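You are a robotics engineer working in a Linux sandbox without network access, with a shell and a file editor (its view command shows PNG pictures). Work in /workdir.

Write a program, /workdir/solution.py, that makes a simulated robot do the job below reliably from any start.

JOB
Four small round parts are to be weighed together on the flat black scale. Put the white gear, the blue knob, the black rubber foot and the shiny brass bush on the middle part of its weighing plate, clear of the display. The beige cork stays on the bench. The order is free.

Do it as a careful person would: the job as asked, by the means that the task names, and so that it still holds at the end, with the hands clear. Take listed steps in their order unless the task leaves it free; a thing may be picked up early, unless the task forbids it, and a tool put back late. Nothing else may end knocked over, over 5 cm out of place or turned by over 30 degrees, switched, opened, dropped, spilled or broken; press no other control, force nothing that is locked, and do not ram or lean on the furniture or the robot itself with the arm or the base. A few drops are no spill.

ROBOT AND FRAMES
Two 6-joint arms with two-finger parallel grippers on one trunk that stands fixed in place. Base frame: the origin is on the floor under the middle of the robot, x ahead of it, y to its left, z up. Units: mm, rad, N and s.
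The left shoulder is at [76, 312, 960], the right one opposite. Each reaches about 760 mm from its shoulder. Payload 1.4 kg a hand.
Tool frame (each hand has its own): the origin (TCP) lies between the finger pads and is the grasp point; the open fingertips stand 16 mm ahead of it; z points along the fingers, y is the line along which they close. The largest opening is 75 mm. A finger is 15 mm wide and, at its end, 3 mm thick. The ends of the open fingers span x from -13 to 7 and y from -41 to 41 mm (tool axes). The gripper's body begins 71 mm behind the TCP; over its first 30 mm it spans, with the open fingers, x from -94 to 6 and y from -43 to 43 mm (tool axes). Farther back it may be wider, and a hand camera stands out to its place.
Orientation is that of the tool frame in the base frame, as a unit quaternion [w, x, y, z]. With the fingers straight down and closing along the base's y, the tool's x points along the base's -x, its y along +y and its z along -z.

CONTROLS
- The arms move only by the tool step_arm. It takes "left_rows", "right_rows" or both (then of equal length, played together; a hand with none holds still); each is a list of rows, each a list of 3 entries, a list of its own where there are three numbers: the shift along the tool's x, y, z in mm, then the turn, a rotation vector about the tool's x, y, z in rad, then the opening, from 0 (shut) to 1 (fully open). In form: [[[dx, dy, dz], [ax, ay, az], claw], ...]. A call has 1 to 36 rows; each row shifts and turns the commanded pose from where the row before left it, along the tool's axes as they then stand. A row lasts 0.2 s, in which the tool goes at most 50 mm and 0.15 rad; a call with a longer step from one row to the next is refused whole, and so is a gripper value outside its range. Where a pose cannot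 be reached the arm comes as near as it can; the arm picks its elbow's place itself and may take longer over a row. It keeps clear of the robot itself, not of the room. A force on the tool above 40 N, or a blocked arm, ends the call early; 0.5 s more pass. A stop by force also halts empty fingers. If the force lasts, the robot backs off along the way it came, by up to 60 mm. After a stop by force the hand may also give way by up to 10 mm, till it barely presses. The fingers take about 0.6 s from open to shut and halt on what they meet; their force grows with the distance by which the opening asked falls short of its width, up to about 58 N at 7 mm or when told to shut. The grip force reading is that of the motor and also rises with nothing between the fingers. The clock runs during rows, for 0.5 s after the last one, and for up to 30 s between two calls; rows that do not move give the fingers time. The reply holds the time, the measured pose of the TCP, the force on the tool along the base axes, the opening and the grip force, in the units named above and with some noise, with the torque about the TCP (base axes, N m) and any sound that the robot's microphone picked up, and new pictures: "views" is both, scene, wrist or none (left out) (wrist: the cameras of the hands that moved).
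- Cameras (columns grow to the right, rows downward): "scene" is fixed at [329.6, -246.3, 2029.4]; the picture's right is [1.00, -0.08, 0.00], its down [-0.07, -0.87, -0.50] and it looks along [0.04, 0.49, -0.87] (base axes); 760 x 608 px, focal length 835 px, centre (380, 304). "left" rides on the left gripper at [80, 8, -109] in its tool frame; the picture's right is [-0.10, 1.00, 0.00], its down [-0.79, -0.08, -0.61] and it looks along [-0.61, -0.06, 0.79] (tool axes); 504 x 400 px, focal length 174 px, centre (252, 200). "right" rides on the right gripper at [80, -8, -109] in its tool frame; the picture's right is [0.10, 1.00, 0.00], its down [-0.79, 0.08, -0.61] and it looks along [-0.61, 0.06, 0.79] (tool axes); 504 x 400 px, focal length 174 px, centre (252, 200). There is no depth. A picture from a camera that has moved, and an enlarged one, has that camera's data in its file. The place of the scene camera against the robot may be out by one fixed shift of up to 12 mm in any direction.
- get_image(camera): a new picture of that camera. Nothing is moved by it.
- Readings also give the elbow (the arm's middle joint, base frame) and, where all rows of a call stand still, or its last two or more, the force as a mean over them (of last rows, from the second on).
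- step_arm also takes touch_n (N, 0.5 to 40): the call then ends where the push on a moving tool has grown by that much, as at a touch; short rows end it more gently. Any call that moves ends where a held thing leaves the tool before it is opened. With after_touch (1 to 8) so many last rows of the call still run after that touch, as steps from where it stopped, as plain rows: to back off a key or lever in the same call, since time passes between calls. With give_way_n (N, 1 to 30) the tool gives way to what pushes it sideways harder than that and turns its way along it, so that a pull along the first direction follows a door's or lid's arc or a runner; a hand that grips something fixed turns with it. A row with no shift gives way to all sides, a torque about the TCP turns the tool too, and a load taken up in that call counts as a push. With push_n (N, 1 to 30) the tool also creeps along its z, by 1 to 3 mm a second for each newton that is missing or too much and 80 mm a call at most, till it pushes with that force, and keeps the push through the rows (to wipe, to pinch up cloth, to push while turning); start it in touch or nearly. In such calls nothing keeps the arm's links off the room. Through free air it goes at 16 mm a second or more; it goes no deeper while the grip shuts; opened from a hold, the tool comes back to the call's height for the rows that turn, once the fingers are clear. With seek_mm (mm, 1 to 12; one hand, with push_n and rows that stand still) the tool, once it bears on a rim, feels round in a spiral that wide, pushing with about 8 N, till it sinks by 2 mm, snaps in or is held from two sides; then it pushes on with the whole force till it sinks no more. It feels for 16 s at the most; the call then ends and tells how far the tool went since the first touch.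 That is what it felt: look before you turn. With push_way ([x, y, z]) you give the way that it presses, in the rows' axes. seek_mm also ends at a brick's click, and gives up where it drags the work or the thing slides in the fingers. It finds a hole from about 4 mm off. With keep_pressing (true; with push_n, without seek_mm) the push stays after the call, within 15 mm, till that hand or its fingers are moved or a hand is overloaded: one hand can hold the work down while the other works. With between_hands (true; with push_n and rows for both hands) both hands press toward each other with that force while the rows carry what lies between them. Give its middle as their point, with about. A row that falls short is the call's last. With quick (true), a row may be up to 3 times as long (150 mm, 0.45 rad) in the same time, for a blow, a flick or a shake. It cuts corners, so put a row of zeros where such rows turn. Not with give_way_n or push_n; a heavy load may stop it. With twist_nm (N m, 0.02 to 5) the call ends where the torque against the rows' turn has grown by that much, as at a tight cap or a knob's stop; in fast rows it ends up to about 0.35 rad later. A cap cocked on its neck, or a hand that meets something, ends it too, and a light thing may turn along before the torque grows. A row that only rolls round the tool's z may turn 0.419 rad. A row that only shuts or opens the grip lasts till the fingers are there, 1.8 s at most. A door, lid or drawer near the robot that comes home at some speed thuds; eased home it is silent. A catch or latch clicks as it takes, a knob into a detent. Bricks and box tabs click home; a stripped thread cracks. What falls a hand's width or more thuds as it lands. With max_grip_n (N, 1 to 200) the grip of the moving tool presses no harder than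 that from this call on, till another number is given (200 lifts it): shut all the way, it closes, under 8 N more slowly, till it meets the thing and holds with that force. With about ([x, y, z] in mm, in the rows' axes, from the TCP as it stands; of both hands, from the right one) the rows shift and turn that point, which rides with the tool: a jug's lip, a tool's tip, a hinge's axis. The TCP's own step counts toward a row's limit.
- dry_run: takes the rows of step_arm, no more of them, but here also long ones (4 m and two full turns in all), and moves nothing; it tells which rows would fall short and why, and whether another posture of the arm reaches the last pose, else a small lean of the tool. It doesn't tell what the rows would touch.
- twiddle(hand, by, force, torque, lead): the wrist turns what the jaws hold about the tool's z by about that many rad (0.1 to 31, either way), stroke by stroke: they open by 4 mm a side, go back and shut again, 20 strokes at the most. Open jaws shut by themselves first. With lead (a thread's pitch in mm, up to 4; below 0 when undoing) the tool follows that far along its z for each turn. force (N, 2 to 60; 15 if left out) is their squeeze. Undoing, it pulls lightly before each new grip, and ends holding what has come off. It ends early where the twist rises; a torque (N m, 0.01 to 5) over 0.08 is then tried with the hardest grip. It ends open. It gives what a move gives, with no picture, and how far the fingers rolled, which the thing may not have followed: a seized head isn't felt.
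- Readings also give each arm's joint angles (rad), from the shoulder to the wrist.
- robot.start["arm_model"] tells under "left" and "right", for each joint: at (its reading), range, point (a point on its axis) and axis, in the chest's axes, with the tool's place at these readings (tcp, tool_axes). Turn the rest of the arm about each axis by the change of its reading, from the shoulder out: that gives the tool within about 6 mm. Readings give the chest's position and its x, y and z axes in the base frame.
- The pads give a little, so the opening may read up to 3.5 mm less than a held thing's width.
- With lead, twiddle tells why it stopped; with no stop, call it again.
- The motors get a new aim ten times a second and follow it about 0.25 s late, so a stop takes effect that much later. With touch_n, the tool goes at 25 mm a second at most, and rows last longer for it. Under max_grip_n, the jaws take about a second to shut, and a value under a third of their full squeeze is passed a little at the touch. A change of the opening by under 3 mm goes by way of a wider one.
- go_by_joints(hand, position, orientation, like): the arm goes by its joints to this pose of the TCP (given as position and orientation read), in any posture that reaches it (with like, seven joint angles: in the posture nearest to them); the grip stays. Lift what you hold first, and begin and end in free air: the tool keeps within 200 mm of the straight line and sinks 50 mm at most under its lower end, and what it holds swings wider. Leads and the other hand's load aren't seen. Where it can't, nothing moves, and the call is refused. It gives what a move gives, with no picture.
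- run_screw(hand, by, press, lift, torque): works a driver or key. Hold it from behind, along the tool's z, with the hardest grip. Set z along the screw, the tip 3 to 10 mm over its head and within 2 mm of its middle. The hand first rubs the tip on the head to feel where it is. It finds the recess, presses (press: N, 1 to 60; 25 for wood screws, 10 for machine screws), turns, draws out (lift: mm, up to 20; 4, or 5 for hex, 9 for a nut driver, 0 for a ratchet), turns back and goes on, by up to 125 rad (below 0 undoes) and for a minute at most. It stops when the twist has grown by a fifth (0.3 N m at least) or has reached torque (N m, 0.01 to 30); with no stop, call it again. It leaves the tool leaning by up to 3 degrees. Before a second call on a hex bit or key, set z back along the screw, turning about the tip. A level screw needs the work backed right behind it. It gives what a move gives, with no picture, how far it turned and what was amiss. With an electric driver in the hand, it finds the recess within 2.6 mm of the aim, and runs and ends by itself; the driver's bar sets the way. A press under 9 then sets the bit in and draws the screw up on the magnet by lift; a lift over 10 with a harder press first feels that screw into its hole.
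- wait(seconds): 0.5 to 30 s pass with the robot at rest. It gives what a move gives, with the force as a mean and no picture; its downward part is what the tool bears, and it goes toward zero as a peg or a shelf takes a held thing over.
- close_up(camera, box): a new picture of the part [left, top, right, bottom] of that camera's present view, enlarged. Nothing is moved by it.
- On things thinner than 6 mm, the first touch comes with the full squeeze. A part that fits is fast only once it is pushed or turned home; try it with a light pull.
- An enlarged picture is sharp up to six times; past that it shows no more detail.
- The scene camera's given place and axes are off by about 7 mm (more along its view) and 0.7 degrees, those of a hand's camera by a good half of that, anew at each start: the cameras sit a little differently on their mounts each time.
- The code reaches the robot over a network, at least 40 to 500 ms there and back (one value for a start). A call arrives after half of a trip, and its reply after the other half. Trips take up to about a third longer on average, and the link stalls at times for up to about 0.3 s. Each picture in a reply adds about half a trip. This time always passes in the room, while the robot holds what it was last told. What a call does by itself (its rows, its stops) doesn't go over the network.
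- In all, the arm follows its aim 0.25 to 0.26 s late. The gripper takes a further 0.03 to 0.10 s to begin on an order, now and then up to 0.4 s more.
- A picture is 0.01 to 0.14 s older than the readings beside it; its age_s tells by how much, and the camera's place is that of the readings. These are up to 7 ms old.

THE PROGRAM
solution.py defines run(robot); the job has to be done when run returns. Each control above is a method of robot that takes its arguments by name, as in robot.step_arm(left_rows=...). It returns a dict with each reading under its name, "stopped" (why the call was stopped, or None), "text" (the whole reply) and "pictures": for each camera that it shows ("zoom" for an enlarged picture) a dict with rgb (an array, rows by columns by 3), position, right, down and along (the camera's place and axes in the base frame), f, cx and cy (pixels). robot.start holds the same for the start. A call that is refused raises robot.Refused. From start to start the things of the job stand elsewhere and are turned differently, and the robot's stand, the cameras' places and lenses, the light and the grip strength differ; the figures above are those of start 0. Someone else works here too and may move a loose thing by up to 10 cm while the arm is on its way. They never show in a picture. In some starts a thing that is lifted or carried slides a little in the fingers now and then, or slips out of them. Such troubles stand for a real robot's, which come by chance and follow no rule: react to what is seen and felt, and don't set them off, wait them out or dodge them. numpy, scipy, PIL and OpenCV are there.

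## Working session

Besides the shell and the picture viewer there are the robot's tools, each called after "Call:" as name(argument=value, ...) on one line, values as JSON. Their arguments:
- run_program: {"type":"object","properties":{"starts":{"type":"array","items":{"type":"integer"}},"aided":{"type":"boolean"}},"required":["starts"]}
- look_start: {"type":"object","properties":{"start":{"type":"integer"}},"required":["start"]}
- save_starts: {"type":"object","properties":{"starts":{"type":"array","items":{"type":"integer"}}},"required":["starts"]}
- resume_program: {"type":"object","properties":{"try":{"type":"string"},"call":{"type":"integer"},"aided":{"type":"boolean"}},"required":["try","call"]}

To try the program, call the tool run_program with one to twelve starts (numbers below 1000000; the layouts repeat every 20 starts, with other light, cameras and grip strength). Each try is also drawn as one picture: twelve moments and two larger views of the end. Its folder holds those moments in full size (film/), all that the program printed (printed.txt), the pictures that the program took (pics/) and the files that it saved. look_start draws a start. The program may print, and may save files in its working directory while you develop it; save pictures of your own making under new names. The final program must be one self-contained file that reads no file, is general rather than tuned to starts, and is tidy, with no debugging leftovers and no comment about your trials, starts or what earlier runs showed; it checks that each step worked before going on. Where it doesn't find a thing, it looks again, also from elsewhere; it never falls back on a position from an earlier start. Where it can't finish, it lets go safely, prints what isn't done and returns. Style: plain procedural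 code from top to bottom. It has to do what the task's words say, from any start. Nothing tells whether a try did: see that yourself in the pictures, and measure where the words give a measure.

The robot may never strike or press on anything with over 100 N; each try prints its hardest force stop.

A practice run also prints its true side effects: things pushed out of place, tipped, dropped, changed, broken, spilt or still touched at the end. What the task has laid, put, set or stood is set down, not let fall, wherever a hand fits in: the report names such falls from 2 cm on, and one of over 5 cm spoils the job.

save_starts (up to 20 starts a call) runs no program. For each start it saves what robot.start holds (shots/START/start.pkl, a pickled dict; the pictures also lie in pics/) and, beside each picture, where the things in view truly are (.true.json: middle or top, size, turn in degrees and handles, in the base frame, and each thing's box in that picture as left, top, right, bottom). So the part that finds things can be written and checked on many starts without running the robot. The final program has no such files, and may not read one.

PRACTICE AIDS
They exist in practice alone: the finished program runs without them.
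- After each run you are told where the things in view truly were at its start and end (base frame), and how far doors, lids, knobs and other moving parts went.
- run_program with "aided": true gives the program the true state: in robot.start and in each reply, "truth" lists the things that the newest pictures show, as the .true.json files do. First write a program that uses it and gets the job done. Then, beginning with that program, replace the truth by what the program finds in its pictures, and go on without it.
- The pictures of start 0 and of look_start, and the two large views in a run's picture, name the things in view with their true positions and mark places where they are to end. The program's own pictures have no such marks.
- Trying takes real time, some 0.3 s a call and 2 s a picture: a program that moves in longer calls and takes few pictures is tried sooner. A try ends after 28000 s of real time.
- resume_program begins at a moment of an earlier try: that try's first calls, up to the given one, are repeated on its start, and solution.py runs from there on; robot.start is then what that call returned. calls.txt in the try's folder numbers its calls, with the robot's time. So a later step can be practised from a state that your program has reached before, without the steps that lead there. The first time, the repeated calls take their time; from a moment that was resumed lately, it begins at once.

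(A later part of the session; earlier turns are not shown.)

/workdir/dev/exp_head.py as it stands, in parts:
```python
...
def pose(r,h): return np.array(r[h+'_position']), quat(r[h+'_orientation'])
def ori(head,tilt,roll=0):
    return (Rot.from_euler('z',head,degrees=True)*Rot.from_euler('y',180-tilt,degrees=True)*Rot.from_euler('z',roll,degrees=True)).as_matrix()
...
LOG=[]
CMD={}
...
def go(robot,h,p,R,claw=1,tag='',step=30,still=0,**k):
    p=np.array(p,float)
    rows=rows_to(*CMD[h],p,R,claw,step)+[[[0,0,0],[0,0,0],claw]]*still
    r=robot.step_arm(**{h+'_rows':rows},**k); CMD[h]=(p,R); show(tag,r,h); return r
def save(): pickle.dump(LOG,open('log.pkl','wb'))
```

```bash
cd /workdir; ls -R runs/002_start15 | head -50; head -c 7000 runs/002_start15/printed.txt
```

```text
runs/002_start15:
calls.txt
film
film.png
log.pkl
pics
printed.txt
solution.py

runs/002_start15/film:
00_0s.png
01_6s.png
02_11s.png
03_11s.png
04_17s.png
05_23s.png
06_25s.png
07_30s.png
08_31s.png
09_31s.png
10_36s.png
11_36s.png

runs/002_start15/pics:
000_left.json
000_left.png
000_right.json
000_right.png
000_scene.json
000_scene.png
029_left.json
029_left.png
029_scene.json
029_scene.png
030_zoom.json
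030_zoom.png
032_left.json
032_left.png
032_scene.json
032_scene.png
033_left.json
033_left.png
033_scene.json
033_scene.png
034_zoom.json
034_zoom.png
035_zoom.json
035_zoom.png
036_left.json
036_left.png
zero t 0.9 p [ 220.   509.5 1034.8] err [0.  0.  0.1] rerr [ 0.    0.   -0.11] F [-0.1, -0.4, 0.3] w 74.8 0.1 q [-0.79  0.08  0.    1.52  1.52  1.58 -0.79] None
zero t 1.8 p [ 220.   509.5 1034.8] err [0.  0.  0.1] rerr [ 0.    0.   -0.11] F [-0.1, -0.1, -0.9] w 74.8 0.1 q [-0.79  0.08  0.    1.52  1.52  1.58 -0.79] None
time_s: 1.8
left_position: [220.0, 509.5, 1034.8]
left_orientation: [0.001, -0.001, 1.0, 0.01]
left_force: [-0.1, -0.1, -0.9]
left_mean force: [0.14, 0.25, -0.34]
left_ft_torque: [-0.03, 0.02, 0.02]
left_width: 74.8
left_grasp_force: 0.1
left_joint angles: [-0.791, 0.084, 0.0, 1.518, 1.524, 1.585, -0.789]
left_elbow: [91.1, 328.4, 1220.3]
right_position: [237.2, -462.3, 1034.7]
right_orientation: [-0.001, 0.001, 1.0, -0.004]
right_force: [0.0, 0.2, -0.5]
right_mean force: [-0.1, 0.11, 0.06]
right_ft_torque: [0.04, 0.02, 0.04]
right_width: 75.2
right_grasp_force: 0.0
right_joint angles: [-0.628, 0.024, 0.0, 1.583, 1.531, 1.578, -0.628]
right_elbow: [82.1, -312.6, 1227.0]
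left joints allow a turn about the tool's z of: [1.222, -2.967]
chest position: [0.0, -0.1, 959.9]
chest axes: [[1.0, 0.0, 0.0], [0.0, 1.0, 0.0], [0.0, 0.0, 1.0]]
move t 3.8 p [ 299.1  370.1 1034.5] err [-100.9  170.1   -5.5] rerr [ 0.49 -0.65  8.66] F [-3.1, -1.1, -2.5] w 74.8 0.0 q [-0.22  0.08  0.    1.52  1.53  1.58 -0.35] None
zero t 4.7 p [ 299.1  370.1 1034.5] err [-100.9  170.1   -5.5] rerr [ 0.49 -0.65  8.66] F [-2.8, -0.5, -1.7] w 74.8 0.1 q [-0.22  0.08  0.    1.52  1.52  1.58 -0.35] None
zero t 5.7 p [ 299.1  370.1 1034.5] err [-100.9  170.1   -5.5] rerr [ 0.49 -0.65  8.66] F [-2.3, -1.3, -1.9] w 74.8 0.1 q [-0.22  0.08  0.    1.52  1.52  1.58 -0.35] None
zero t 6.6 p [ 299.2  370.1 1034.5] err [-100.8  170.1   -5.5] rerr [ 0.49 -0.65  8.66] F [-2.9, -0.5, -2.4] w 74.8 0.1 q [-0.22  0.08  0.    1.52  1.52  1.58 -0.35] None
x+2 t 7.5 p [ 301.   370.7 1034. ] err [-101.   170.7   -6. ] rerr [ 0.5  -0.53  8.66] F [-2.8, -1.5, -3.0] w 74.8 0.0 q [-0.22  0.09  0.    1.52  1.53  1.58 -0.35] None
x+2 t 8.5 p [ 302.9  370.8 1034.8] err [-101.1  170.8   -5.2] rerr [ 0.6  -0.66  8.66] F [-3.3, -1.1, -2.4] w 74.8 0.1 q [-0.22  0.09  0.    1.51  1.53  1.58 -0.35] None
x+2 t 9.4 p [ 305.   371.5 1034.6] err [-101.   171.5   -5.4] rerr [ 0.49 -0.65  8.66] F [-3.0, -0.7, -3.2] w 74.8 0.1 q [-0.22  0.1   0.    1.5   1.53  1.58 -0.35] None
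x+2 t 10.4 p [ 307.   371.9 1034.3] err [-101.   171.9   -5.7] rerr [ 0.49 -0.65  8.66] F [-3.2, -0.9, -2.6] w 74.8 0.2 q [-0.22  0.11  0.    1.49  1.53  1.58 -0.35] None
y+2 t 11.3 p [ 307.1  373.1 1034. ] err [-100.9  171.1   -6. ] rerr [ 0.5  -0.53  8.78] F [-4.0, -1.1, -2.4] w 74.8 0.0 q [-0.22  0.11  0.    1.49  1.53  1.58 -0.35] None
y+2 t 12.4 p [ 306.8  375.1 1033.9] err [-101.2  171.1   -6.1] rerr [ 0.5  -0.53  8.89] F [-2.7, -1.7, -1.7] w 74.8 0.0 q [-0.23  0.11  0.    1.49  1.53  1.58 -0.36] None
y+2 t 13.4 p [ 306.2  377.2 1033.9] err [-101.8  171.2   -6.1] rerr [ 0.6  -0.66  8.89] F [-1.2, -1.1, 0.0] w 74.8 0.1 q [-0.24  0.11  0.    1.49  1.53  1.58 -0.36] None
y+2 t 14.3 p [ 305.9  378.7 1034.1] err [-102.1  170.7   -5.9] rerr [ 0.62 -0.55  8.89] F [-2.4, -1.9, -1.4] w 74.8 0.2 q [-0.24  0.11  0.    1.49  1.53  1.58 -0.37] None
z+2 t 15.3 p [ 305.2  380.4 1034.3] err [-102.8  172.4   -7.7] rerr [ 0.49 -0.65  9.  ] F [-1.3, -1.4, -1.5] w 74.8 0.0 q [-0.25  0.11  0.    1.49  1.53  1.58 -0.37] None
z+2 t 16.2 p [ 305.3  380.4 1034.3] err [-102.7  172.4   -9.7] rerr [ 0.49 -0.65  9.  ] F [-1.1, -0.9, -1.0] w 74.8 0.1 q [-0.25  0.11  0.    1.49  1.53  1.58 -0.37] None
z+2 t 17.4 p [ 305.   380.3 1034.6] err [-103.   172.3  -11.4] rerr [ 0.62 -0.55  9.  ] F [3.5, 0.8, 1.7] w 74.8 0.1 q [-0.25  0.11  0.    1.49  1.53  1.58 -0.37] None
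z+2 t 18.3 p [ 304.9  380.3 1034.6] err [-103.1  172.3  -13.4] rerr [ 0.5  -0.53  9.  ] F [-1.3, -1.4, -2.4] w 74.8 0.0 q [-0.25  0.11  0.    1.49  1.53  1.58 -0.37] None
z-2 t 19.3 p [ 305.1  380.  1034.5] err [-102.9  172.   -11.5] rerr [ 0.5  -0.53  8.89] F [0.6, -0.6, -0.1] w 74.8 0.0 q [-0.25  0.11  0.    1.49  1.53  1.58 -0.37] None
z-2 t 20.2 p [ 305.6  379.9 1034.5] err [-102.4  171.9   -9.5] rerr [ 0.6  -0.66  8.89] F [0.2, 0.5, 0.7] w 74.8 0.0 q [-0.25  0.11  0.    1.49  1.53  1.58 -0.37] None
z-2 t 21.2 p [ 306.1  380.6 1033.7] err [-101.9  172.6   -8.3] rerr [ 0.59 -0.78  9.  ] F [5.1, 0.8, 3.1] w 74.8 0.0 q [-0.25  0.11  0.    1.49  1.52  1.58 -0.37] None
z-2 t 22.1 p [ 306.   380.5 1031.7] err [-102.   172.5   -8.3] rerr [ 0.6  -0.66  9.  ] F [2.3, 0.3, 2.5] w 74.8 0.2 q [-0.25  0.11  0.    1.5   1.52  1.58 -0.37] None
z-2 t 23.1 p [ 306.5  380.3 1029.6] err [-101.5  172.3   -8.4] rerr [ 0.6  -0.66  8.89] F [2.6, 0.9, 1.8] w 74.8 0.1 q [-0.25  0.11  0.    1.51  1.51  1.58 -0.37] None
z-2 t 24.0 p [ 305.8  380.  1026.9] err [-102.2  172.    -9.1] rerr [ 0.52 -0.42  8.89] F [4.4, 0.5, 3.7] w 74.8 0.0 q [-0.25  0.11  0.    1.52  1.5   1.58 -0.37] None
low t 25.4 p [323.9 355.5 974. ] err [-96.1 175.5  -6. ] rerr [ 0.49 -1.46  8.89] F [0.8, 1.0, 2.1] w 74.8 0.0 q [-0.16  0.13  0.    1.71  1.28  1.58 -0.28] None
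3.80 times; it has an f, cx and cy of its own {'position': array([ 769.5, -709.7, 1567. ]), 'right': array([0.88, 0.47, 0.  ]), 'down': array([ 0.25, -0.46, -0.85]), 'along': array([-0.4 ,  0.75, -0.53]), 'f': 2828.6, 'cx': 125.4, 'cy': 672.6, 'age_s': 0.13, 'rgb': (608, 760, 3)}
up t 27.1 p [ 321.2  355.  1020.8] err [-98.8 175.   -9.2] rerr [ 0.47 -0.76  8.89] F [-5.1, 0.3, -2.7] w 74.8 0.2 q [-0.16  0.14  0.    1.51  1.48  1.58 -0.28] None
tilt t 29.8 p [ 539.1  498.5 1025.8] err [-120.9  210.5   -4.2] rerr [ 0.94 -0.05  8.83] F [-2.3, -2.0, -0.6] w 74.8 0.0 q [-0.43  0.44  0.    1.26  0.67  1.38 -0.21] None
tilt t 31.2 p [551.6 501.7 988.7] err [-118.4  213.7    3.7] rerr [ 1.09 -1.18  8.77] F [2.3, 1.4, 3.7] w 74.8 0.0 q [-0.43  0.47  0.    1.37  0.51  1.38 -0.21] None
2.96 times; it has an f, cx and cy of its own {'position': array([ 417.9,  488.3, 1007.1]), 'right': array([-0.09,  0.99,  0.09]), 'down': array([ 0.12, -0.08,  0.99]), 'along': array([ 0.99,  0.09, -0.11]), 'f': 516.4, 'cx': 243.1, 'cy': 266.7, 'age_s': 0.114, 'rgb': (400, 504, 3)}
half t 33.3 p [551.7 501.6 988.4] err [-118.3  213.6    3.4] rerr [ 1.09 -1.08  8.77] F [1.1, 1.0, 3.0] w 37.8 0.1 q [-0.43  0.47  0.    1.37  0.51  1.38 -0.21] None
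shut t 34.6 p [551.7 502.  987.2] err [-118.3  214.     2.2] rerr [ 1.   -1.18  8.98] F [0.1, 0.1, 1.1] w 0.0 44.1 q [-0.43  0.47  0.    1.38  0.51  1.39 -0.2 ] None
6.00 times; it has an f, cx and cy of its own {'position': array([ 418.1,  487.4, 1005.7]), 'right': array([-0.09,  0.99,  0.09]), 'down': array([ 0.12, -0.08,  0.99]), 'along': array([ 0.99,  0.1 , -0.11]), 'f': 1045.6, 'cx': 252.0, 'cy': 302.0, 'age_s': 0.131, 'rgb': (400, 504, 3)}
700 45 every row is in reach ['stopped', 'text', 'every row is in reach', 'truth', 'pictures']
720 45 every row is in reach ['stopped', 'text', 'every row is in reach', 'truth', 'pictures']
760 45 every row is in reach ['stopped', 'text', 'every ro
```

View /workdir/runs/002_start15/film.png

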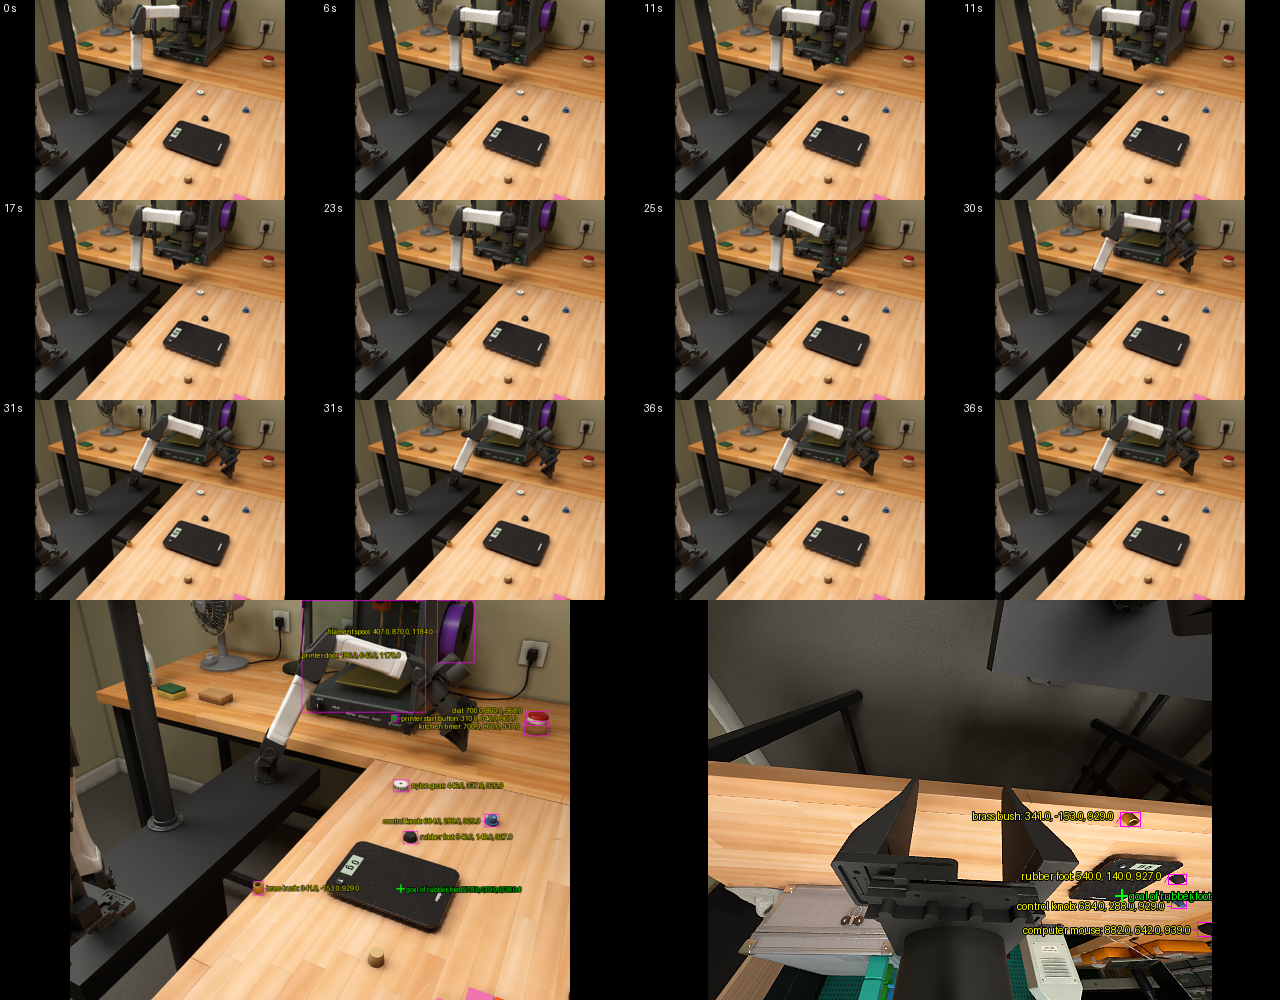

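```bash
cd /workdir; python3 -c "
import pickle
L=pickle.load(open('runs/002_start15/log.pkl','rb'))
for t,r in L:
    if t in('move',): print(r['text'], list(r.keys()))
seen=set()
for t,r in L:
    for k in r:
        if k not in seen: seen.add(k); print(t,k, '' if k in('text','pictures','truth') else r[k])
"; head -c 1500 runs/002_start15/calls.txt; ls runs/002_start15/pics | tail -8
python3 -c "
import cv2,numpy as np
d='runs/002_start15/pics/'
a=np.hstack([cv2.imread(d+'030_zoom.png'),cv2.imread(d+'034_zoom.png')])
b=np.hstack([cv2.imread(d+n) for n in ('033_left.png','037_left.png','038_zoom.png')])
b=np.pad(b,((0,0),(0,8),(0,0)))
cv2.imwrite('dev/v.png',np.vstack([a,b]))"
```

```text
time_s: 3.8
left_position: [299.1, 370.1, 1034.5]
left_orientation: [0.005, 0.064, 0.998, 0.005]
left_force: [-3.1, -1.1, -2.5]
left_ft_torque: [-0.01, -0.04, 0.02]
left_width: 74.8
left_grasp_force: 0.0
left_joint angles: [-0.22, 0.077, 0.0, 1.525, 1.527, 1.578, -0.349]
left_elbow: [98.6, 308.2, 1223.5]
left hand out of reach, approached as far as the arm can: row 6 (row 6: joint 4 at its end (1 is at the shoulder); short by 20.0 mm and 0.017 rad)
right_position: [237.2, -462.3, 1034.7]
right_orientation: [-0.001, 0.001, 1.0, -0.004]
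right_force: [0.3, 0.0, -0.7]
right_ft_torque: [-0.01, 0.0, 0.01]
right_width: 75.2
right_grasp_force: 0.2
right_joint angles: [-0.628, 0.024, 0.0, 1.583, 1.531, 1.578, -0.628]
right_elbow: [82.1, -312.6, 1227.0]
left joints allow a turn about the tool's z of: [1.745, -2.618]
chest position: [0.0, -0.1, 959.9]
chest axes: [[1.0, 0.0, 0.0], [0.0, 1.0, 0.0], [0.0, 0.0, 1.0]] ['stopped', 'text', 'time_s', 'left_position', 'left_orientation', 'left_force', 'left_ft_torque', 'left_width', 'left_grasp_force', 'left_joint angles', 'left_elbow', 'left hand out of reach, approached as far as the arm can', 'right_position', 'right_orientation', 'right_force', 'right_ft_torque', 'right_width', 'right_grasp_force', 'right_joint angles', 'right_elbow', "left joints allow a turn about the tool's z of", 'chest position', 'chest axes', 'truth', 'pictures']
zero stopped None
zero text 
zero time_s 0.9
zero left_position [220.0, 509.5, 1034.8]
zero left_orientation [0.001, -0.001, 1.0, 0.01]
zero left_force [-0.1, -0.4, 0.3]
zero left_mean force [0.12, -0.18, -0.07]
zero left_ft_torque [0.02, 0.0, 0.02]
zero left_width 74.8
zero left_grasp_force 0.1
zero left_joint angles [-0.791, 0.084, 0.0, 1.518, 1.524, 1.585, -0.789]
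zero left_elbow [91.1, 328.4, 1220.3]
zero right_position [237.2, -462.3, 1034.7]
zero right_orientation [-0.001, 0.001, 1.0, -0.004]
zero right_force [-0.6, -0.4, -0.9]
zero right_mean force [0.01, -0.02, 0.0]
zero right_ft_torque [0.01, -0.03, 0.0]
zero right_width 75.2
zero right_grasp_force 0.0
zero right_joint angles [-0.628, 0.024, 0.0, 1.583, 1.531, 1.578, -0.628]
zero right_elbow [82.1, -312.6, 1227.0]
zero left joints allow a turn about the tool's z of [1.222, -2.967]
zero chest position [0.0, -0.1, 959.9]
zero chest axes [[1.0, 0.0, 0.0], [0.0, 1.0, 0.0], [0.0, 0.0, 1.0]]
zero truth 
zero pictures 
move left hand out of reach, approached as far as the arm can row 6 (row 6: joint 4 at its end (1 is at the shoulder); short by 20.0 mm and 0.017 rad)
zoom 3.80 times; it has an f, cx and cy of its own 
zoom 2.96 times; it has an f, cx and cy of its own 
zoom 6.00 times; it has an f, cx and cy of its own 
1 0.9 s step_arm
2 1.8 s step_arm
3 3.8 s step_arm
4 4.7 s step_arm
5 5.7 s step_arm
6 6.6 s step_arm
7 7.5 s step_arm
8 8.5 s step_arm
9 9.4 s step_arm
10 10.4 s step_arm
11 11.3 s step_arm
12 12.4 s step_arm
13 13.4 s step_arm
14 14.3 s step_arm
15 15.3 s step_arm
16 16.2 s step_arm
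17 17.4 s step_arm
18 18.3 s step_arm
19 19.3 s step_arm
20 20.2 s step_arm
21 21.2 s step_arm
22 22.1 s step_arm
23 23.1 s step_arm
24 24.0 s step_arm
25 25.4 s step_arm
26 25.9 s close_up
27 27.1 s step_arm
28 29.8 s step_arm
29 31.2 s step_arm
30 31.7 s close_up
31 32.1 s close_up
32 33.3 s step_arm
33 34.6 s step_arm
34 35.0 s close_up
35 35.4 s dry_run
36 35.6 s dry_run
37 35.9 s dry_run
38 36.1 s dry_run
39 36.3 s dry_run
035_zoom.json
035_zoom.png
036_left.json
036_left.png
037_left.json
037_left.png
038_zoom.json
038_zoom.png
```

View /workdir/dev/v.png

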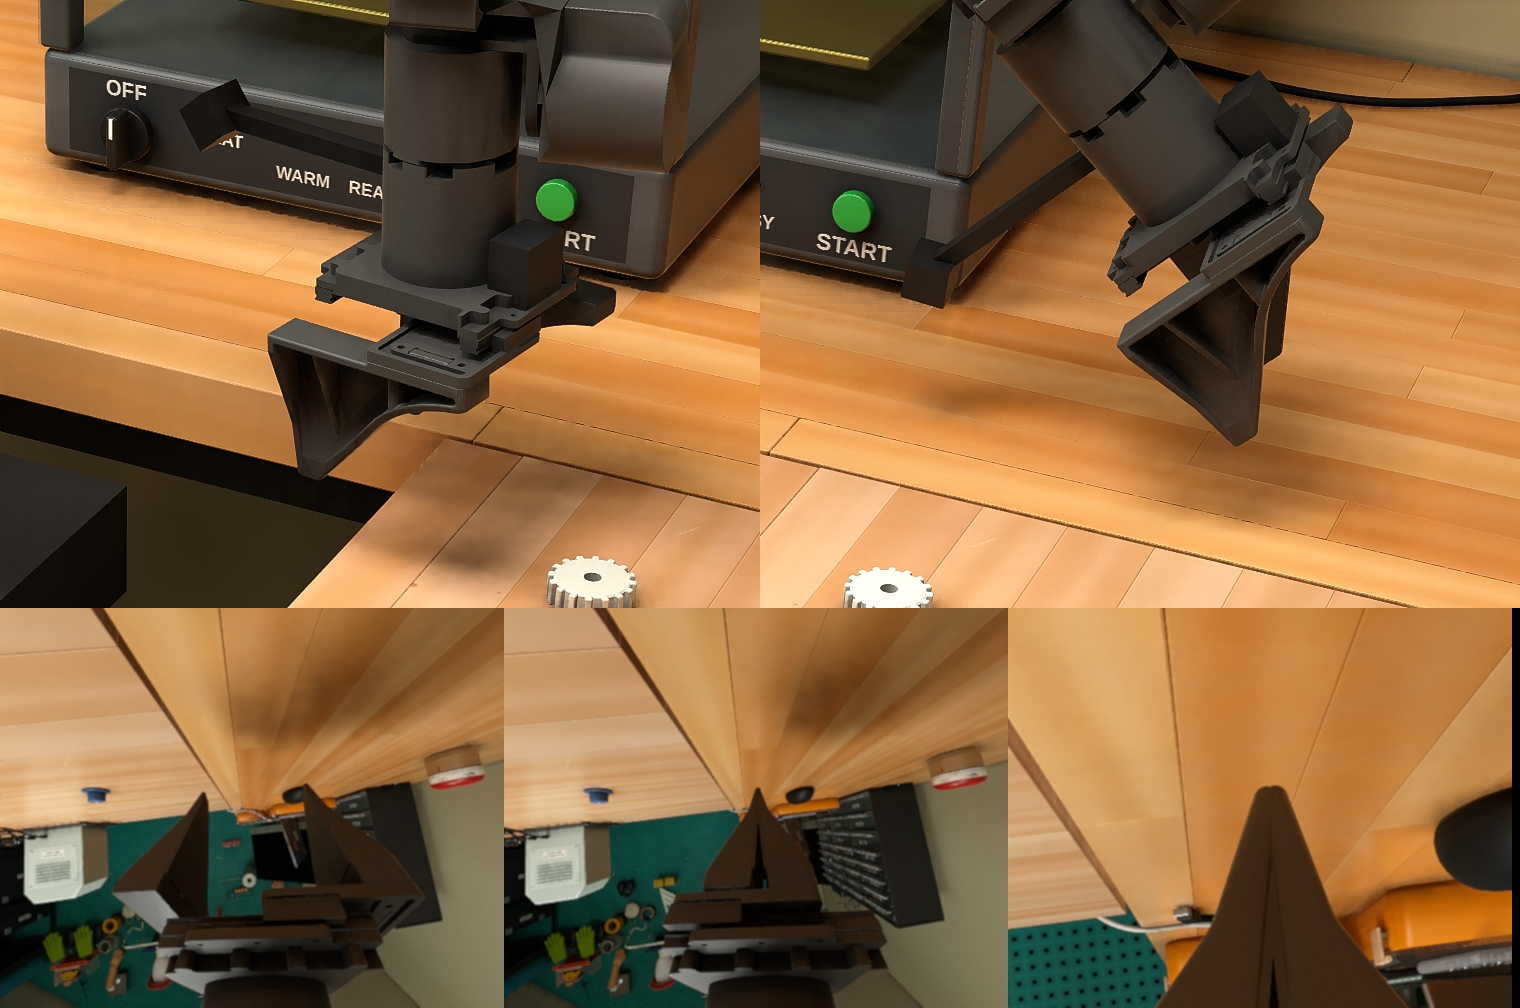

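```bash
cd /workdir; cat >> dev/exp_head.py <<'EOF'
def proj(c,P):
    d=np.array(P)-c['position']; z=d@c['along']
    return np.array([c['cx']+c['f']*(d@c['right'])/z,c['cy']+c['f']*(d@c['down'])/z])
BASE={'left':np.array([60,300,960.]),'right':np.array([60,-300,960.])}
def ik(h,p,R):
    x,y,z=R.T
    w=p-44*x-166.3*z-BASE[h]
    az=np.arctan2(w[1],w[0]); er=np.array([np.cos(az),np.sin(az),0])
    pitch=np.arctan2(z@er,-z[2])
    r=np.hypot(*w[:2])-74*np.sin(pitch)-20; u=w[2]+74*np.cos(pitch); d=np.hypot(r,u)
    bend=np.arccos(np.clip((d*d-264**2-252.24**2)/(2*264*252.24),-1,1))
    j2=np.arctan2(r,u)-np.arctan2(252.24*np.sin(bend),264+252.24*np.cos(bend)); j4=bend+0.2402
    a=np.cos(pitch)*er+[0,0,np.sin(pitch)]
    return d,np.array([az,j2,j4,np.pi-pitch-j2-j4,np.arctan2(y@a,-x@a)])
def head(h,p): return np.degrees(np.arctan2(p[1]-BASE[h][1],p[0]-BASE[h][0]))
def truth(r,name):
    t=r['truth']; t=t['things'] if isinstance(t,dict) else t
    for x in t:
        if x['name']==name: return np.array(x.get('centre',x.get('top')),float)
def zoom(robot,cam,box,tag):
    z=robot.close_up(camera=cam,box=[int(b) for b in box]); LOG.append((tag,dict(z))); return z
def szoom(robot,P,tag,w=64):
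    u,v=proj(robot.start['pictures']['scene'],P); u=np.clip(u,w,760-w); v=np.clip(v,w*.8,608-w*.8)
    return zoom(robot,'scene',[u-w,v-w*.8,u+w,v+w*.8],tag)
def show(tag,r,h):
    p,R=pose(r,h); pc,Rc=CMD[h]
    print(tag,'t',r['time_s'],'p',p,'err',p-pc,'rerr',np.degrees(Rot.from_matrix(R@Rc.T).as_rotvec()).round(1),'F',r[h+'_force'],'w',r[h+'_width'],r[h+'_grasp_force'],r['stopped'] or '',[(k,r[k]) for k in r if not any(k.startswith(s) for s in('left_','right_','chest','text','time_s','stopped','truth','pictures','left joints','right joints'))] or '')
    LOG.append((tag,dict(r)))
EOF
cat dev/exp_head.py > solution.py; cat >> solution.py <<'EOF'
def run(robot):
    h='left'
    CMD[h]=pose(robot.start,h)
    def rel(d,tag,**k): return go(robot,h,CMD[h][0]+d,CMD[h][1],tag=tag,**k)
    go(robot,h,[400,330,1030],ori(5,25),tag='move')
    go(robot,h,[560,300,990],ori(0,40),tag='move')
    rel([0,0,0],'zero')
    for i in range(4): rel([0,0,-3],'z-3')
    for i in range(5): rel([0,0,3],'z+3')
    for i in range(4): rel([0,0,-3],'z-3')
    for i in range(3): rel([3,0,0],'x+3')
    for i in range(3): rel([-3,0,0],'x-3')
    for i in range(4): rel([0,3,0],'y+3')
    for i in range(5): rel([0,-3,0],'y-3')
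    r=rel([0,0,-70],'touch',step=4,touch_n=4,views='wrist')
    szoom(robot,np.array(r['left_position'])+[-50,0,30],'z',80)
    CMD[h]=(pose(r,h)[0],CMD[h][1])
    rel([0,0,0],'zero',still=2)
    for i in range(3): rel([0,0,-4],'z-4',still=2)
    for i in range(8): rel([0,0,4],'z+4',still=2)
    rel([0,0,30],'up')
    rel([0,0,-15],'down')
    save()
EOF
```

```text
(no output)
```

Call:
run_program(starts=[15], aided=true)

```text
start 15: the program ran to its end; ended at 52 s after 47 calls; force stops 0; side effects: none; picture: runs/003_start15/film.png
truly, at the start (base frame, mm): nylon gear middle [446.0, 337.0, 926.0], turned -120.0 degrees; bench scale pan top [578.0, -19.0, 938.0], turned -90.0 degrees; brass bush middle [341.0, -153.0, 929.0], turned -6.0 degrees; control knob middle [684.0, 288.0, 929.0], turned -43.0 degrees; rubber foot middle [540.0, 140.0, 927.0], turned 165.0 degrees; printer start button middle [310.0, 646.0, 967.0], slid to -0.0 (shut 0.0, open 3.0); printer door middle [186.0, 643.0, 1170.0], turned to 0.0 degrees (shut 0.0, open 115.0); printer heater dial middle [50.0, 641.0, 956.0], turned to 0.0 degrees (shut 0.0, open 90.0); filament printer middle [219.0, 840.0, 1171.0], turned 0.0 degrees; build plate middle [180.0, 851.0, 1018.0], slid to -0.0 (shut 0.0, open 200.0); print head middle [180.0, 809.0, 1282.0], slid to 0.0 (shut -100.0, open 100.0); filament spool middle [407.0, 870.0, 1184.0], turned 0.0 degrees
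truly, at the end (base frame, mm): nylon gear middle [446.0, 337.0, 926.0], turned -120.0 degrees; bench scale pan top [578.0, -19.0, 938.0], turned -90.0 degrees; brass bush middle [341.0, -153.0, 929.0], turned -6.0 degrees; control knob middle [684.0, 288.0, 929.0], turned -43.0 degrees; rubber foot middle [540.0, 140.0, 927.0], turned 165.0 degrees; bench scale middle [560.0, -19.0, 929.0], turned -90.0 degrees; bench scale tare button middle [474.0, -74.0, 939.0], slid to -0.0 (shut 0.0, open 2.0); printer start button middle [310.0, 646.0, 967.0], slid to -0.0 (shut 0.0, open 3.0)
truly, parts that move: printer start button slides from 0 (shut) to 3 (open) mm: -0 at the start, -0 to -0 on the way, -0 at the end; printer door turns from 0 (shut) to 115 (open) degrees: 0 at the start, 0 to 0 on the way, 0 at the end; printer heater dial turns from 0 (shut) to 90 (open) degrees: 0 at the start, 0 to 0 on the way, 0 at the end; build plate slides from 0 (shut) to 200 (open) mm: -0 at the start, -0 to -0 on the way, -0 at the end; print head slides from -100 (shut) to 100 (open) mm: 0 at the start, 0 to 0 on the way, 0 at the end; bench scale tare button slides from 0 (shut) to 2 (open) mm: -0 at the start, -0 to -0 on the way, -0 at the end
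err [ 0.3 -1.5 -5.4] rerr [0.  0.8 0.3] F [5.0, -0.1, 0.5] w 74.8 0.1  
y+3 t 27.3 p [560.3 311.  975.9] err [ 0.3 -1.  -5.1] rerr [0.  0.8 0.3] F [5.7, -0.4, 1.0] w 74.8 0.1  
y-3 t 28.2 p [560.4 309.5 975.8] err [ 0.4  0.5 -5.2] rerr [0.1 0.8 0.1] F [4.5, 0.5, 0.2] w 74.8 0.0  
y-3 t 29.2 p [560.  307.  975.4] err [ 0.   1.  -5.6] rerr [0.  0.8 0. ] F [5.4, 1.4, 1.9] w 74.8 0.2  
y-3 t 30.2 p [559.6 303.1 975.5] err [-0.4  0.1 -5.5] rerr [-0.2  0.8 -0.2] F [5.4, 0.5, 2.1] w 74.8 0.1  
y-3 t 31.1 p [559.5 300.8 975.5] err [-0.5  0.8 -5.5] rerr [-0.2  0.8 -0.2] F [3.9, 0.4, 0.4] w 74.8 0.0  
y-3 t 32.0 p [559.4 297.  975.4] err [-0.6  0.  -5.6] rerr [-0.3  0.8 -0.2] F [2.1, 0.7, -0.1] w 74.8 0.0  
touch t 33.2 p [560.3 297.2 974. ] err [ 0.3  0.2 63. ] rerr [-0.2  0.6 -0.3] F [3.9, 1.0, 0.7] w 74.8 0.0 stopped in row 2 (left hand): the force on the tool changed by as much as was asked; the commanded pose now lies on the row's line, as far along as the tool got 
zero t 35.0 p [560.2 297.2 973.9] err [-0.1  0.  -0.1] rerr [-0.2  0.7 -0.3] F [4.5, 0.7, 1.7] w 74.8 0.0  
z-4 t 36.4 p [559.1 296.9 969.3] err [-1.2 -0.3 -0.7] rerr [-0.2  0.8 -0.3] F [3.1, 0.8, 1.0] w 74.8 0.1  
z-4 t 37.7 p [559.5 296.8 965.5] err [-0.8 -0.4 -0.5] rerr [-0.1  0.7 -0. ] F [2.8, 1.1, 0.2] w 74.8 0.1  
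z-4 t 39.1 p [559.9 296.7 963.7] err [-0.4 -0.5  1.7] rerr [-0.1  0.5 -0. ] F [2.9, 0.8, 1.7] w 74.8 0.0  
z+4 t 40.4 p [559.9 296.8 963.8] err [-0.4 -0.4 -2.2] rerr [-0.1  0.5 -0. ] F [0.3, 0.0, -0.8] w 74.8 0.1  
z+4 t 41.8 p [559.  297.2 965.1] err [-1.3  0.  -4.9] rerr [-0.1  0.8 -0. ] F [-0.9, 0.3, -2.4] w 74.8 0.1  
z+4 t 43.1 p [558.9 296.6 967.1] err [-1.4 -0.6 -6.9] rerr [-0.2  0.8 -0.1] F [-0.9, 0.2, -2.5] w 74.8 0.0  
z+4 t 44.5 p [559.  296.6 971.7] err [-1.3 -0.6 -6.3] rerr [-0.2  0.8 -0.1] F [-0.4, 0.2, -1.6] w 74.8 0.1  
z+4 t 45.8 p [560.  296.5 977.1] err [-0.3 -0.7 -4.9] rerr [-0.1  0.7 -0. ] F [-0.6, 0.1, -1.6] w 74.8 0.1  
z+4 t 47.2 p [559.6 296.6 981.2] err [-0.7 -0.6 -4.8] rerr [-0.1  0.8 -0. ] F [-1.4, 0.6, -1.6] w 74.8 0.1  
z+4 t 48.5 p [559.7 296.8 985.3] err [-0.6 -0.4 -4.7] rerr [-0.1  0.8 -0. ] F [-1.9, -0.1, -2.3] w 74.8 0.1  
z+4 t 49.9 p [559.7 296.7 989.7] err [-0.6 -0.5 -4.3] rerr [-0.1  0.7 -0. ] F [-0.4, 0.3, -1.8] w 74.8 0.0  
up t 50.8 p [ 559.5  297.7 1024.5] err [-0.8  0.5  0.5] rerr [-0.1  0.2  0.1] F [-6.1, -0.2, -3.6] w 74.8 0.1  
down t 51.8 p [ 559.9  297.8 1009.3] err [-0.4  0.6  0.3] rerr [-0.3  0.5  0. ] F [8.8, 0.4, 3.9] w 74.8 0.0
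```

```bash
cd /workdir; d=$(ls -d runs/*|tail -1); head -36 $d/printed.txt | cut -c1-330; ls $d/pics
```

```text
move t 2.5 p [ 396.2  327.9 1030.3] err [-3.8 -2.1  0.3] rerr [-0.6  0.6 -0.3] F [-3.0, 0.4, -0.6] w 74.8 0.2  
move t 4.4 p [555.6 300.5 990.9] err [-4.4  0.5  0.9] rerr [-0.2  0.4  0.2] F [-9.1, 0.1, -2.9] w 74.8 0.0  
zero t 5.3 p [555.6 300.3 991. ] err [-4.4  0.3  1. ] rerr [-0.1  0.4  0.1] F [-5.1, -0.4, -1.8] w 74.8 0.0  
z-3 t 6.3 p [557.9 299.8 992.3] err [-2.1 -0.2  5.3] rerr [-0.1 -0.2  0.1] F [-1.5, 0.4, 0.6] w 74.8 0.0  
z-3 t 7.2 p [559.3 300.1 992.6] err [-0.7  0.1  8.6] rerr [-0.1 -0.6  0.1] F [-0.6, 0.0, 0.9] w 74.8 0.1  
z-3 t 8.2 p [559.  300.4 988.2] err [-1.   0.4  7.2] rerr [-0.  -0.4  0.1] F [-1.1, 0.3, 1.6] w 74.8 0.0  
z-3 t 9.2 p [559.6 301.  985.3] err [-0.4  1.   7.3] rerr [-0.  -0.4  0.1] F [-0.1, -0.8, 3.0] w 74.8 0.0  
z+3 t 10.1 p [559.5 300.7 985.7] err [-0.5  0.7  4.7] rerr [-0.  -0.5  0.1] F [-2.0, -0.7, -0.7] w 74.8 0.1  
z+3 t 11.0 p [558.7 300.3 985.8] err [-1.3  0.3  1.8] rerr [-0.  -0.3  0.1] F [-5.1, 0.1, -2.0] w 74.8 0.1  
z+3 t 12.0 p [558.9 299.9 988.4] err [-1.1 -0.1  1.4] rerr [-0.  -0.2  0.1] F [-4.6, -0.2, -2.2] w 74.8 0.1  
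z+3 t 12.9 p [559.2 300.1 991.8] err [-0.8  0.1  1.8] rerr [-0.  -0.3  0.1] F [-5.1, 0.8, -1.8] w 74.8 0.1  
z+3 t 13.9 p [559.3 300.1 994.7] err [-0.7  0.1  1.7] rerr [-0.  -0.3  0.1] F [-5.1, 1.1, -2.7] w 74.8 0.0  
z-3 t 14.8 p [559.3 300.1 994.7] err [-0.7  0.1  4.7] rerr [-0.  -0.3  0.1] F [-0.1, 0.0, 0.4] w 74.8 0.1  
z-3 t 15.8 p [559.7 300.3 994.1] err [-0.3  0.3  7.1] rerr [-0.1 -0.4 -0. ] F [5.0, 0.1, 3.4] w 74.8 0.0  
z-3 t 16.7 p [558.8 300.4 989.1] err [-1.2  0.4  5.1] rerr [ 0.  -0.2  0. ] F [-2.0, -0.7, 0.8] w 74.8 0.0  
z-3 t 17.7 p [559.4 300.5 986. ] err [-0.6  0.5  5. ] rerr [ 0.  -0.3  0. ] F [2.4, 1.1, 2.7] w 74.8 0.0  
x+3 t 18.6 p [559.5 300.1 982.8] err [-3.5  0.1  1.8] rerr [-0.1  0.1 -0. ] F [-3.6, -0.7, 0.0] w 74.8 0.0  
x+3 t 19.6 p [563.7 299.7 982.5] err [-2.3 -0.3  1.5] rerr [-0.1 -0.1 -0. ] F [-10.0, -0.2, -4.1] w 74.8 0.0  
x+3 t 20.5 p [567.5 300.2 983.2] err [-1.5  0.2  2.2] rerr [-0.  -0.2  0.1] F [-6.1, 0.3, -1.2] w 74.8 0.1  
x-3 t 21.6 p [567.4 300.1 983.4] err [1.4 0.1 2.4] rerr [-0.  -0.4  0.1] F [-0.4, 0.4, 1.3] w 74.8 0.0  
x-3 t 22.6 p [563.9 300.  977.8] err [ 0.9  0.  -3.2] rerr [-0.   0.5  0.1] F [6.3, 0.3, 1.6] w 74.8 0.0  
x-3 t 23.5 p [560.6 300.  975.8] err [ 0.6  0.  -5.2] rerr [-0.1  0.7 -0. ] F [8.5, -0.2, 2.4] w 74.8 0.0  
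y+3 t 24.4 p [560.8 302.1 975.6] err [ 0.8 -0.9 -5.4] rerr [-0.   0.8  0.1] F [5.5, -0.1, 0.3] w 74.8 0.1  
y+3 t 25.4 p [560.5 304.3 976.1] err [ 0.5 -1.7 -4.9] rerr [0.1 0.8 0.1] F [4.4, -0.5, 0.9] w 74.8 0.1  
y+3 t 26.4 p [560.3 307.5 975.6] err [ 0.3 -1.5 -5.4] rerr [0.  0.8 0.3] F [5.0, -0.1, 0.5] w 74.8 0.1  
y+3 t 27.3 p [560.3 311.  975.9] err [ 0.3 -1.  -5.1] rerr [0.  0.8 0.3] F [5.7, -0.4, 1.0] w 74.8 0.1  
y-3 t 28.2 p [560.4 309.5 975.8] err [ 0.4  0.5 -5.2] rerr [0.1 0.8 0.1] F [4.5, 0.5, 0.2] w 74.8 0.0  
y-3 t 29.2 p [560.  307.  975.4] err [ 0.   1.  -5.6] rerr [0.  0.8 0. ] F [5.4, 1.4, 1.9] w 74.8 0.2  
y-3 t 30.2 p [559.6 303.1 975.5] err [-0.4  0.1 -5.5] rerr [-0.2  0.8 -0.2] F [5.4, 0.5, 2.1] w 74.8 0.1  
y-3 t 31.1 p [559.5 300.8 975.5] err [-0.5  0.8 -5.5] rerr [-0.2  0.8 -0.2] F [3.9, 0.4, 0.4] w 74.8 0.0  
y-3 t 32.0 p [559.4 297.  975.4] err [-0.6  0.  -5.6] rerr [-0.3  0.8 -0.2] F [2.1, 0.7, -0.1] w 74.8 0.0  
touch t 33.2 p [560.3 297.2 974. ] err [ 0.3  0.2 63. ] rerr [-0.2  0.6 -0.3] F [3.9, 1.0, 0.7] w 74.8 0.0 stopped in row 2 (left hand): the force on the tool changed by as much as was asked; the commanded pose now lies on the row's line, as far along as the tool got 
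zero t 35.0 p [560.2 297.2 973.9] err [-0.1  0.  -0.1] rerr [-0.2  0.7 -0.3] F [4.5, 0.7, 1.7] w 74.8 0.0  
z-4 t 36.4 p [559.1 296.9 969.3] err [-1.2 -0.3 -0.7] rerr [-0.2  0.8 -0.3] F [3.1, 0.8, 1.0] w 74.8 0.1  
z-4 t 37.7 p [559.5 296.8 965.5] err [-0.8 -0.4 -0.5] rerr [-0.1  0.7 -0. ] F [2.8, 1.1, 0.2] w 74.8 0.1  
z-4 t 39.1 p [559.9 296.7 963.7] err [-0.4 -0.5  1.7] rerr [-0.1  0.5 -0. ] F [2.9, 0.8, 1.7] w 74.8 0.0  
000_left.json
000_left.png
000_right.json
000_right.png
000_scene.json
000_scene.png
037_left.json
037_left.png
038_zoom.json
038_zoom.png
```

```bash
cd /workdir; cat >> dev/exp_head.py <<'EOF'
def show(tag,r,h):
    p,R=pose(r,h); pc,Rc=CMD[h]
    q=np.array(r[h+'_joint angles']); qc=ik(h,pc,Rc)[1]
    dq=(np.array([q[0]*(-1 if h=='left' else 1),q[1],q[3],q[4]])-qc[:4])*1000
    print(tag,'p',p,'e',(p-pc).round(1),'dq',dq.round(0),'F',r[h+'_force'],'w',r[h+'_width'],r['stopped'] or '',[(k,r[k]) for k in r if not any(k.startswith(s) for s in('left_','right_','chest','text','time_s','stopped','truth','pictures','left joints','right joints'))] or '')
    LOG.append((tag,dict(r)))
EOF
cat dev/exp_head.py > solution.py; cat >> solution.py <<'EOF'
def run(robot):
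    h='left'
    CMD[h]=pose(robot.start,h)
    def rel(d,tag,**k): return go(robot,h,CMD[h][0]+d,CMD[h][1],tag=tag,**k)
    def push(n,claw,still=12):
        r=rel([0,0,0],'push',still=still,claw=claw,push_n=n,push_way=(CMD[h][1].T@[0,0,-1]).tolist(),views='wrist')
        CMD[h]=(np.array([*CMD[h][0][:2],pose(r,h)[0][2]]),CMD[h][1]); return r
    go(robot,h,[400,330,1030],ori(5,25),tag='move')
    for name,tilt in (('nylon gear',20),('rubber foot',32),('control knob',45)):
        P=truth(robot.start,name); a=head(h,P); R=ori(a,tilt)
        er=np.array([np.cos(np.radians(a)),np.sin(np.radians(a)),0])
        go(robot,h,P+[0,0,70]-40*er,R,tag=name,views='wrist')
        zoom(robot,h,[168,90,336,223],name)
        go(robot,h,P+[0,0,30]-10*er,R,tag=name,views='wrist',step=10)
        zoom(robot,h,[168,110,336,243],name)
        r=push(2,1)
        zoom(robot,h,[168,110,336,243],name)
        szoom(robot,np.array(r['left_position'])+[-40,0,30],'z',64)
        rel([0,0,4],'z+4'); rel([0,0,4],'z+4')
        r=rel([0,0,0],'shut',claw=0,max_grip_n=25)
        print(r[h+'_grasp_force'])
        zoom(robot,h,[168,110,336,243],name)
        szoom(robot,np.array(r['left_position'])+[-40,0,30],'z',64)
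        rel([0,0,25]-10*er,'lift',claw=0,step=10)
        zoom(robot,h,[168,110,336,243],name)
        push(2,0)
        rel([0,0,0],'open',claw=0.7)
        go(robot,h,P+[0,0,70]-40*er,R,claw=0.7,tag='back',step=15)
    save()
EOF
```

```text
(no output)
```

Call:
run_program(starts=[15], aided=true)

```text
start 15: the program ran to its end; ended at 72 s after 52 calls; force stops 0; side effects: none; picture: runs/004_start15/film.png
truly, at the start (base frame, mm): nylon gear middle [446.0, 337.0, 926.0], turned -120.0 degrees; bench scale pan top [578.0, -19.0, 938.0], turned -90.0 degrees; brass bush middle [341.0, -153.0, 929.0], turned -6.0 degrees; control knob middle [684.0, 288.0, 929.0], turned -43.0 degrees; rubber foot middle [540.0, 140.0, 927.0], turned 165.0 degrees; printer start button middle [310.0, 646.0, 967.0], slid to -0.0 (shut 0.0, open 3.0); printer door middle [186.0, 643.0, 1170.0], turned to 0.0 degrees (shut 0.0, open 115.0); printer heater dial middle [50.0, 641.0, 956.0], turned to 0.0 degrees (shut 0.0, open 90.0); filament printer middle [219.0, 840.0, 1171.0], turned 0.0 degrees; build plate middle [180.0, 851.0, 1018.0], slid to -0.0 (shut 0.0, open 200.0); print head middle [180.0, 809.0, 1282.0], slid to 0.0 (shut -100.0, open 100.0); filament spool middle [407.0, 870.0, 1184.0], turned 0.0 degrees
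truly, at the end (base frame, mm): nylon gear middle [438.0, 335.0, 926.0], turned -121.0 degrees; bench scale pan top [578.0, -19.0, 938.0], turned -90.0 degrees; brass bush middle [341.0, -153.0, 929.0], turned -6.0 degrees; control knob middle [681.0, 285.0, 929.0], turned -45.0 degrees; rubber foot middle [530.0, 144.0, 927.0], turned 165.0 degrees; bench scale middle [560.0, -19.0, 929.0], turned -90.0 degrees; bench scale tare button middle [474.0, -74.0, 939.0], slid to -0.0 (shut 0.0, open 2.0); computer mouse middle [882.0, 642.0, 939.0], turned -98.0 degrees
truly, parts that move: printer start button slides from 0 (shut) to 3 (open) mm: -0 at the start, -0 to -0 on the way, -0 at the end; printer door turns from 0 (shut) to 115 (open) degrees: 0 at the start, 0 to 0 on the way, 0 at the end; printer heater dial turns from 0 (shut) to 90 (open) degrees: 0 at the start, 0 to 0 on the way, 0 at the end; build plate slides from 0 (shut) to 200 (open) mm: -0 at the start, -0 to -0 on the way, -0 at the end; print head slides from -100 (shut) to 100 (open) mm: 0 at the start, 0 to 0 on the way, 0 at the end; bench scale tare button slides from 0 (shut) to 2 (open) mm: -0 at the start, -0 to -0 on the way, -0 at the end
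.4, 0.4] w 32.0  
21.4
lift p [425.3 333.2 955.9] e [ -0.8  -1.9 -14.1] dq [ -3.  11.  41. -39.] F [-1.2, -0.5, -3.8] w 32.0  
push p [426.8 334.2 937.8] e [  0.7  -0.9 -32.2] dq [  -3.    6.  121. -137.] F [3.2, -0.7, 4.3] w 32.0  
open p [426.8 333.8 937.7] e [ 0.7 -1.3 -0.1] dq [ -3.  -4.   6. -11.] F [0.1, -0.6, 1.6] w 52.7  
back p [405.9 332.1 985.3] e [ -0.3  -1.1 -10.7] dq [ -3.  11.  27. -23.] F [1.4, -1.2, -2.3] w 52.7  
rubber foot p [497.7 154.1 992.3] e [-4.4  1.5 -4.7] dq [  1. -15.  39. -17.] F [-8.0, 3.6, -3.0] w 74.5  
rubber foot p [526.2 143.6 951.9] e [-4.3  0.4 -5.1] dq [ -1. -11.  34. -16.] F [-6.4, 2.2, -2.2] w 74.5  
push p [530.3 142.4 937.7] e [ -0.2  -0.8 -19.3] dq [ -1.  -6.  88. -95.] F [2.0, 0.0, 4.7] w 74.4  
z+4 p [530.2 142.1 937.9] e [-0.3 -1.1 -3.8] dq [ -1.  -9.  32. -36.] F [-0.5, 1.1, 1.9] w 74.5  
z+4 p [530.1 142.2 938.1] e [-0.4 -1.  -7.6] dq [ -1.  -8.  46. -49.] F [-2.1, 1.1, 0.6] w 74.5  
shut p [529.8 142.  938. ] e [-0.7 -1.2 -7.7] dq [ -3.  -6.  43. -44.] F [-2.4, -0.4, -0.6] w 27.3  
22.3
lift p [519.2 146.8 950.1] e [ -1.8   0.5 -20.6] dq [  1.  11.  58. -52.] F [6.1, -1.9, -0.3] w 27.3  
push p [520.1 145.5 937.8] e [ -0.9  -0.8 -32.9] dq [  -1.    2.  128. -130.] F [3.7, -1.0, 2.7] w 27.3  
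open p [520.2 145.3 937.8] e [-0.8 -1.   0. ] dq [-1. -4.  7. -3.] F [3.3, -0.9, 2.8] w 52.0  
back p [501.1 152.1 983.9] e [ -1.   -0.5 -13.1] dq [ -1.   9.  34. -27.] F [0.0, -1.0, -1.8] w 52.0  
control knob p [640.7 286.  996.6] e [-3.3 -2.8 -2.4] dq [ -5. -21.  43. -23.] F [-14.3, -0.2, -4.9] w 75.1  
control knob p [669.9 285.7 957.5] e [-4.1 -2.5 -1.5] dq [ -5. -26.  52. -25.] F [-14.7, 0.0, -4.1] w 75.1  
push p [672.6 285.8 937.4] e [ -1.4  -2.4 -21.6] dq [  -4.  -32.  146. -124.] F [4.8, -0.7, 4.2] w 75.1  
z+4 p [672.5 285.9 937.8] e [-1.5 -2.3 -3.6] dq [ -4. -20.  54. -43.] F [4.1, -0.9, 2.6] w 75.1  
z+4 p [672.5 285.7 940.6] e [-1.5 -2.5 -4.8] dq [ -4. -22.  62. -50.] F [-6.3, -1.0, -1.6] w 75.1  
shut p [674.7 285.8 942. ] e [ 0.7 -2.4 -3.4] dq [ -4. -15.  45. -45.] F [-11.8, -0.2, -0.6] w 18.9  
22.0
lift p [662.  286.  946.7] e [ -2.   -2.4 -23.7] dq [ -4.  13.  56. -39.] F [5.2, 0.6, -1.1] w 18.9  
push p [669.2 286.4 941.9] e [  5.2  -2.  -28.5] dq [  -2.  -13.  150. -163.] F [6.1, -0.9, 4.0] w 18.9  
open p [667.3 286.2 940.5] e [ 3.3 -2.2 -1.4] dq [ -4.  -0.  14. -30.] F [3.3, -0.3, 1.5] w 52.3  
back p [644.5 286.7 979.7] e [  0.5  -2.1 -19.3] dq [ -4.   5.  59. -51.] F [-2.0, -0.3, -2.7] w 52.3
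```

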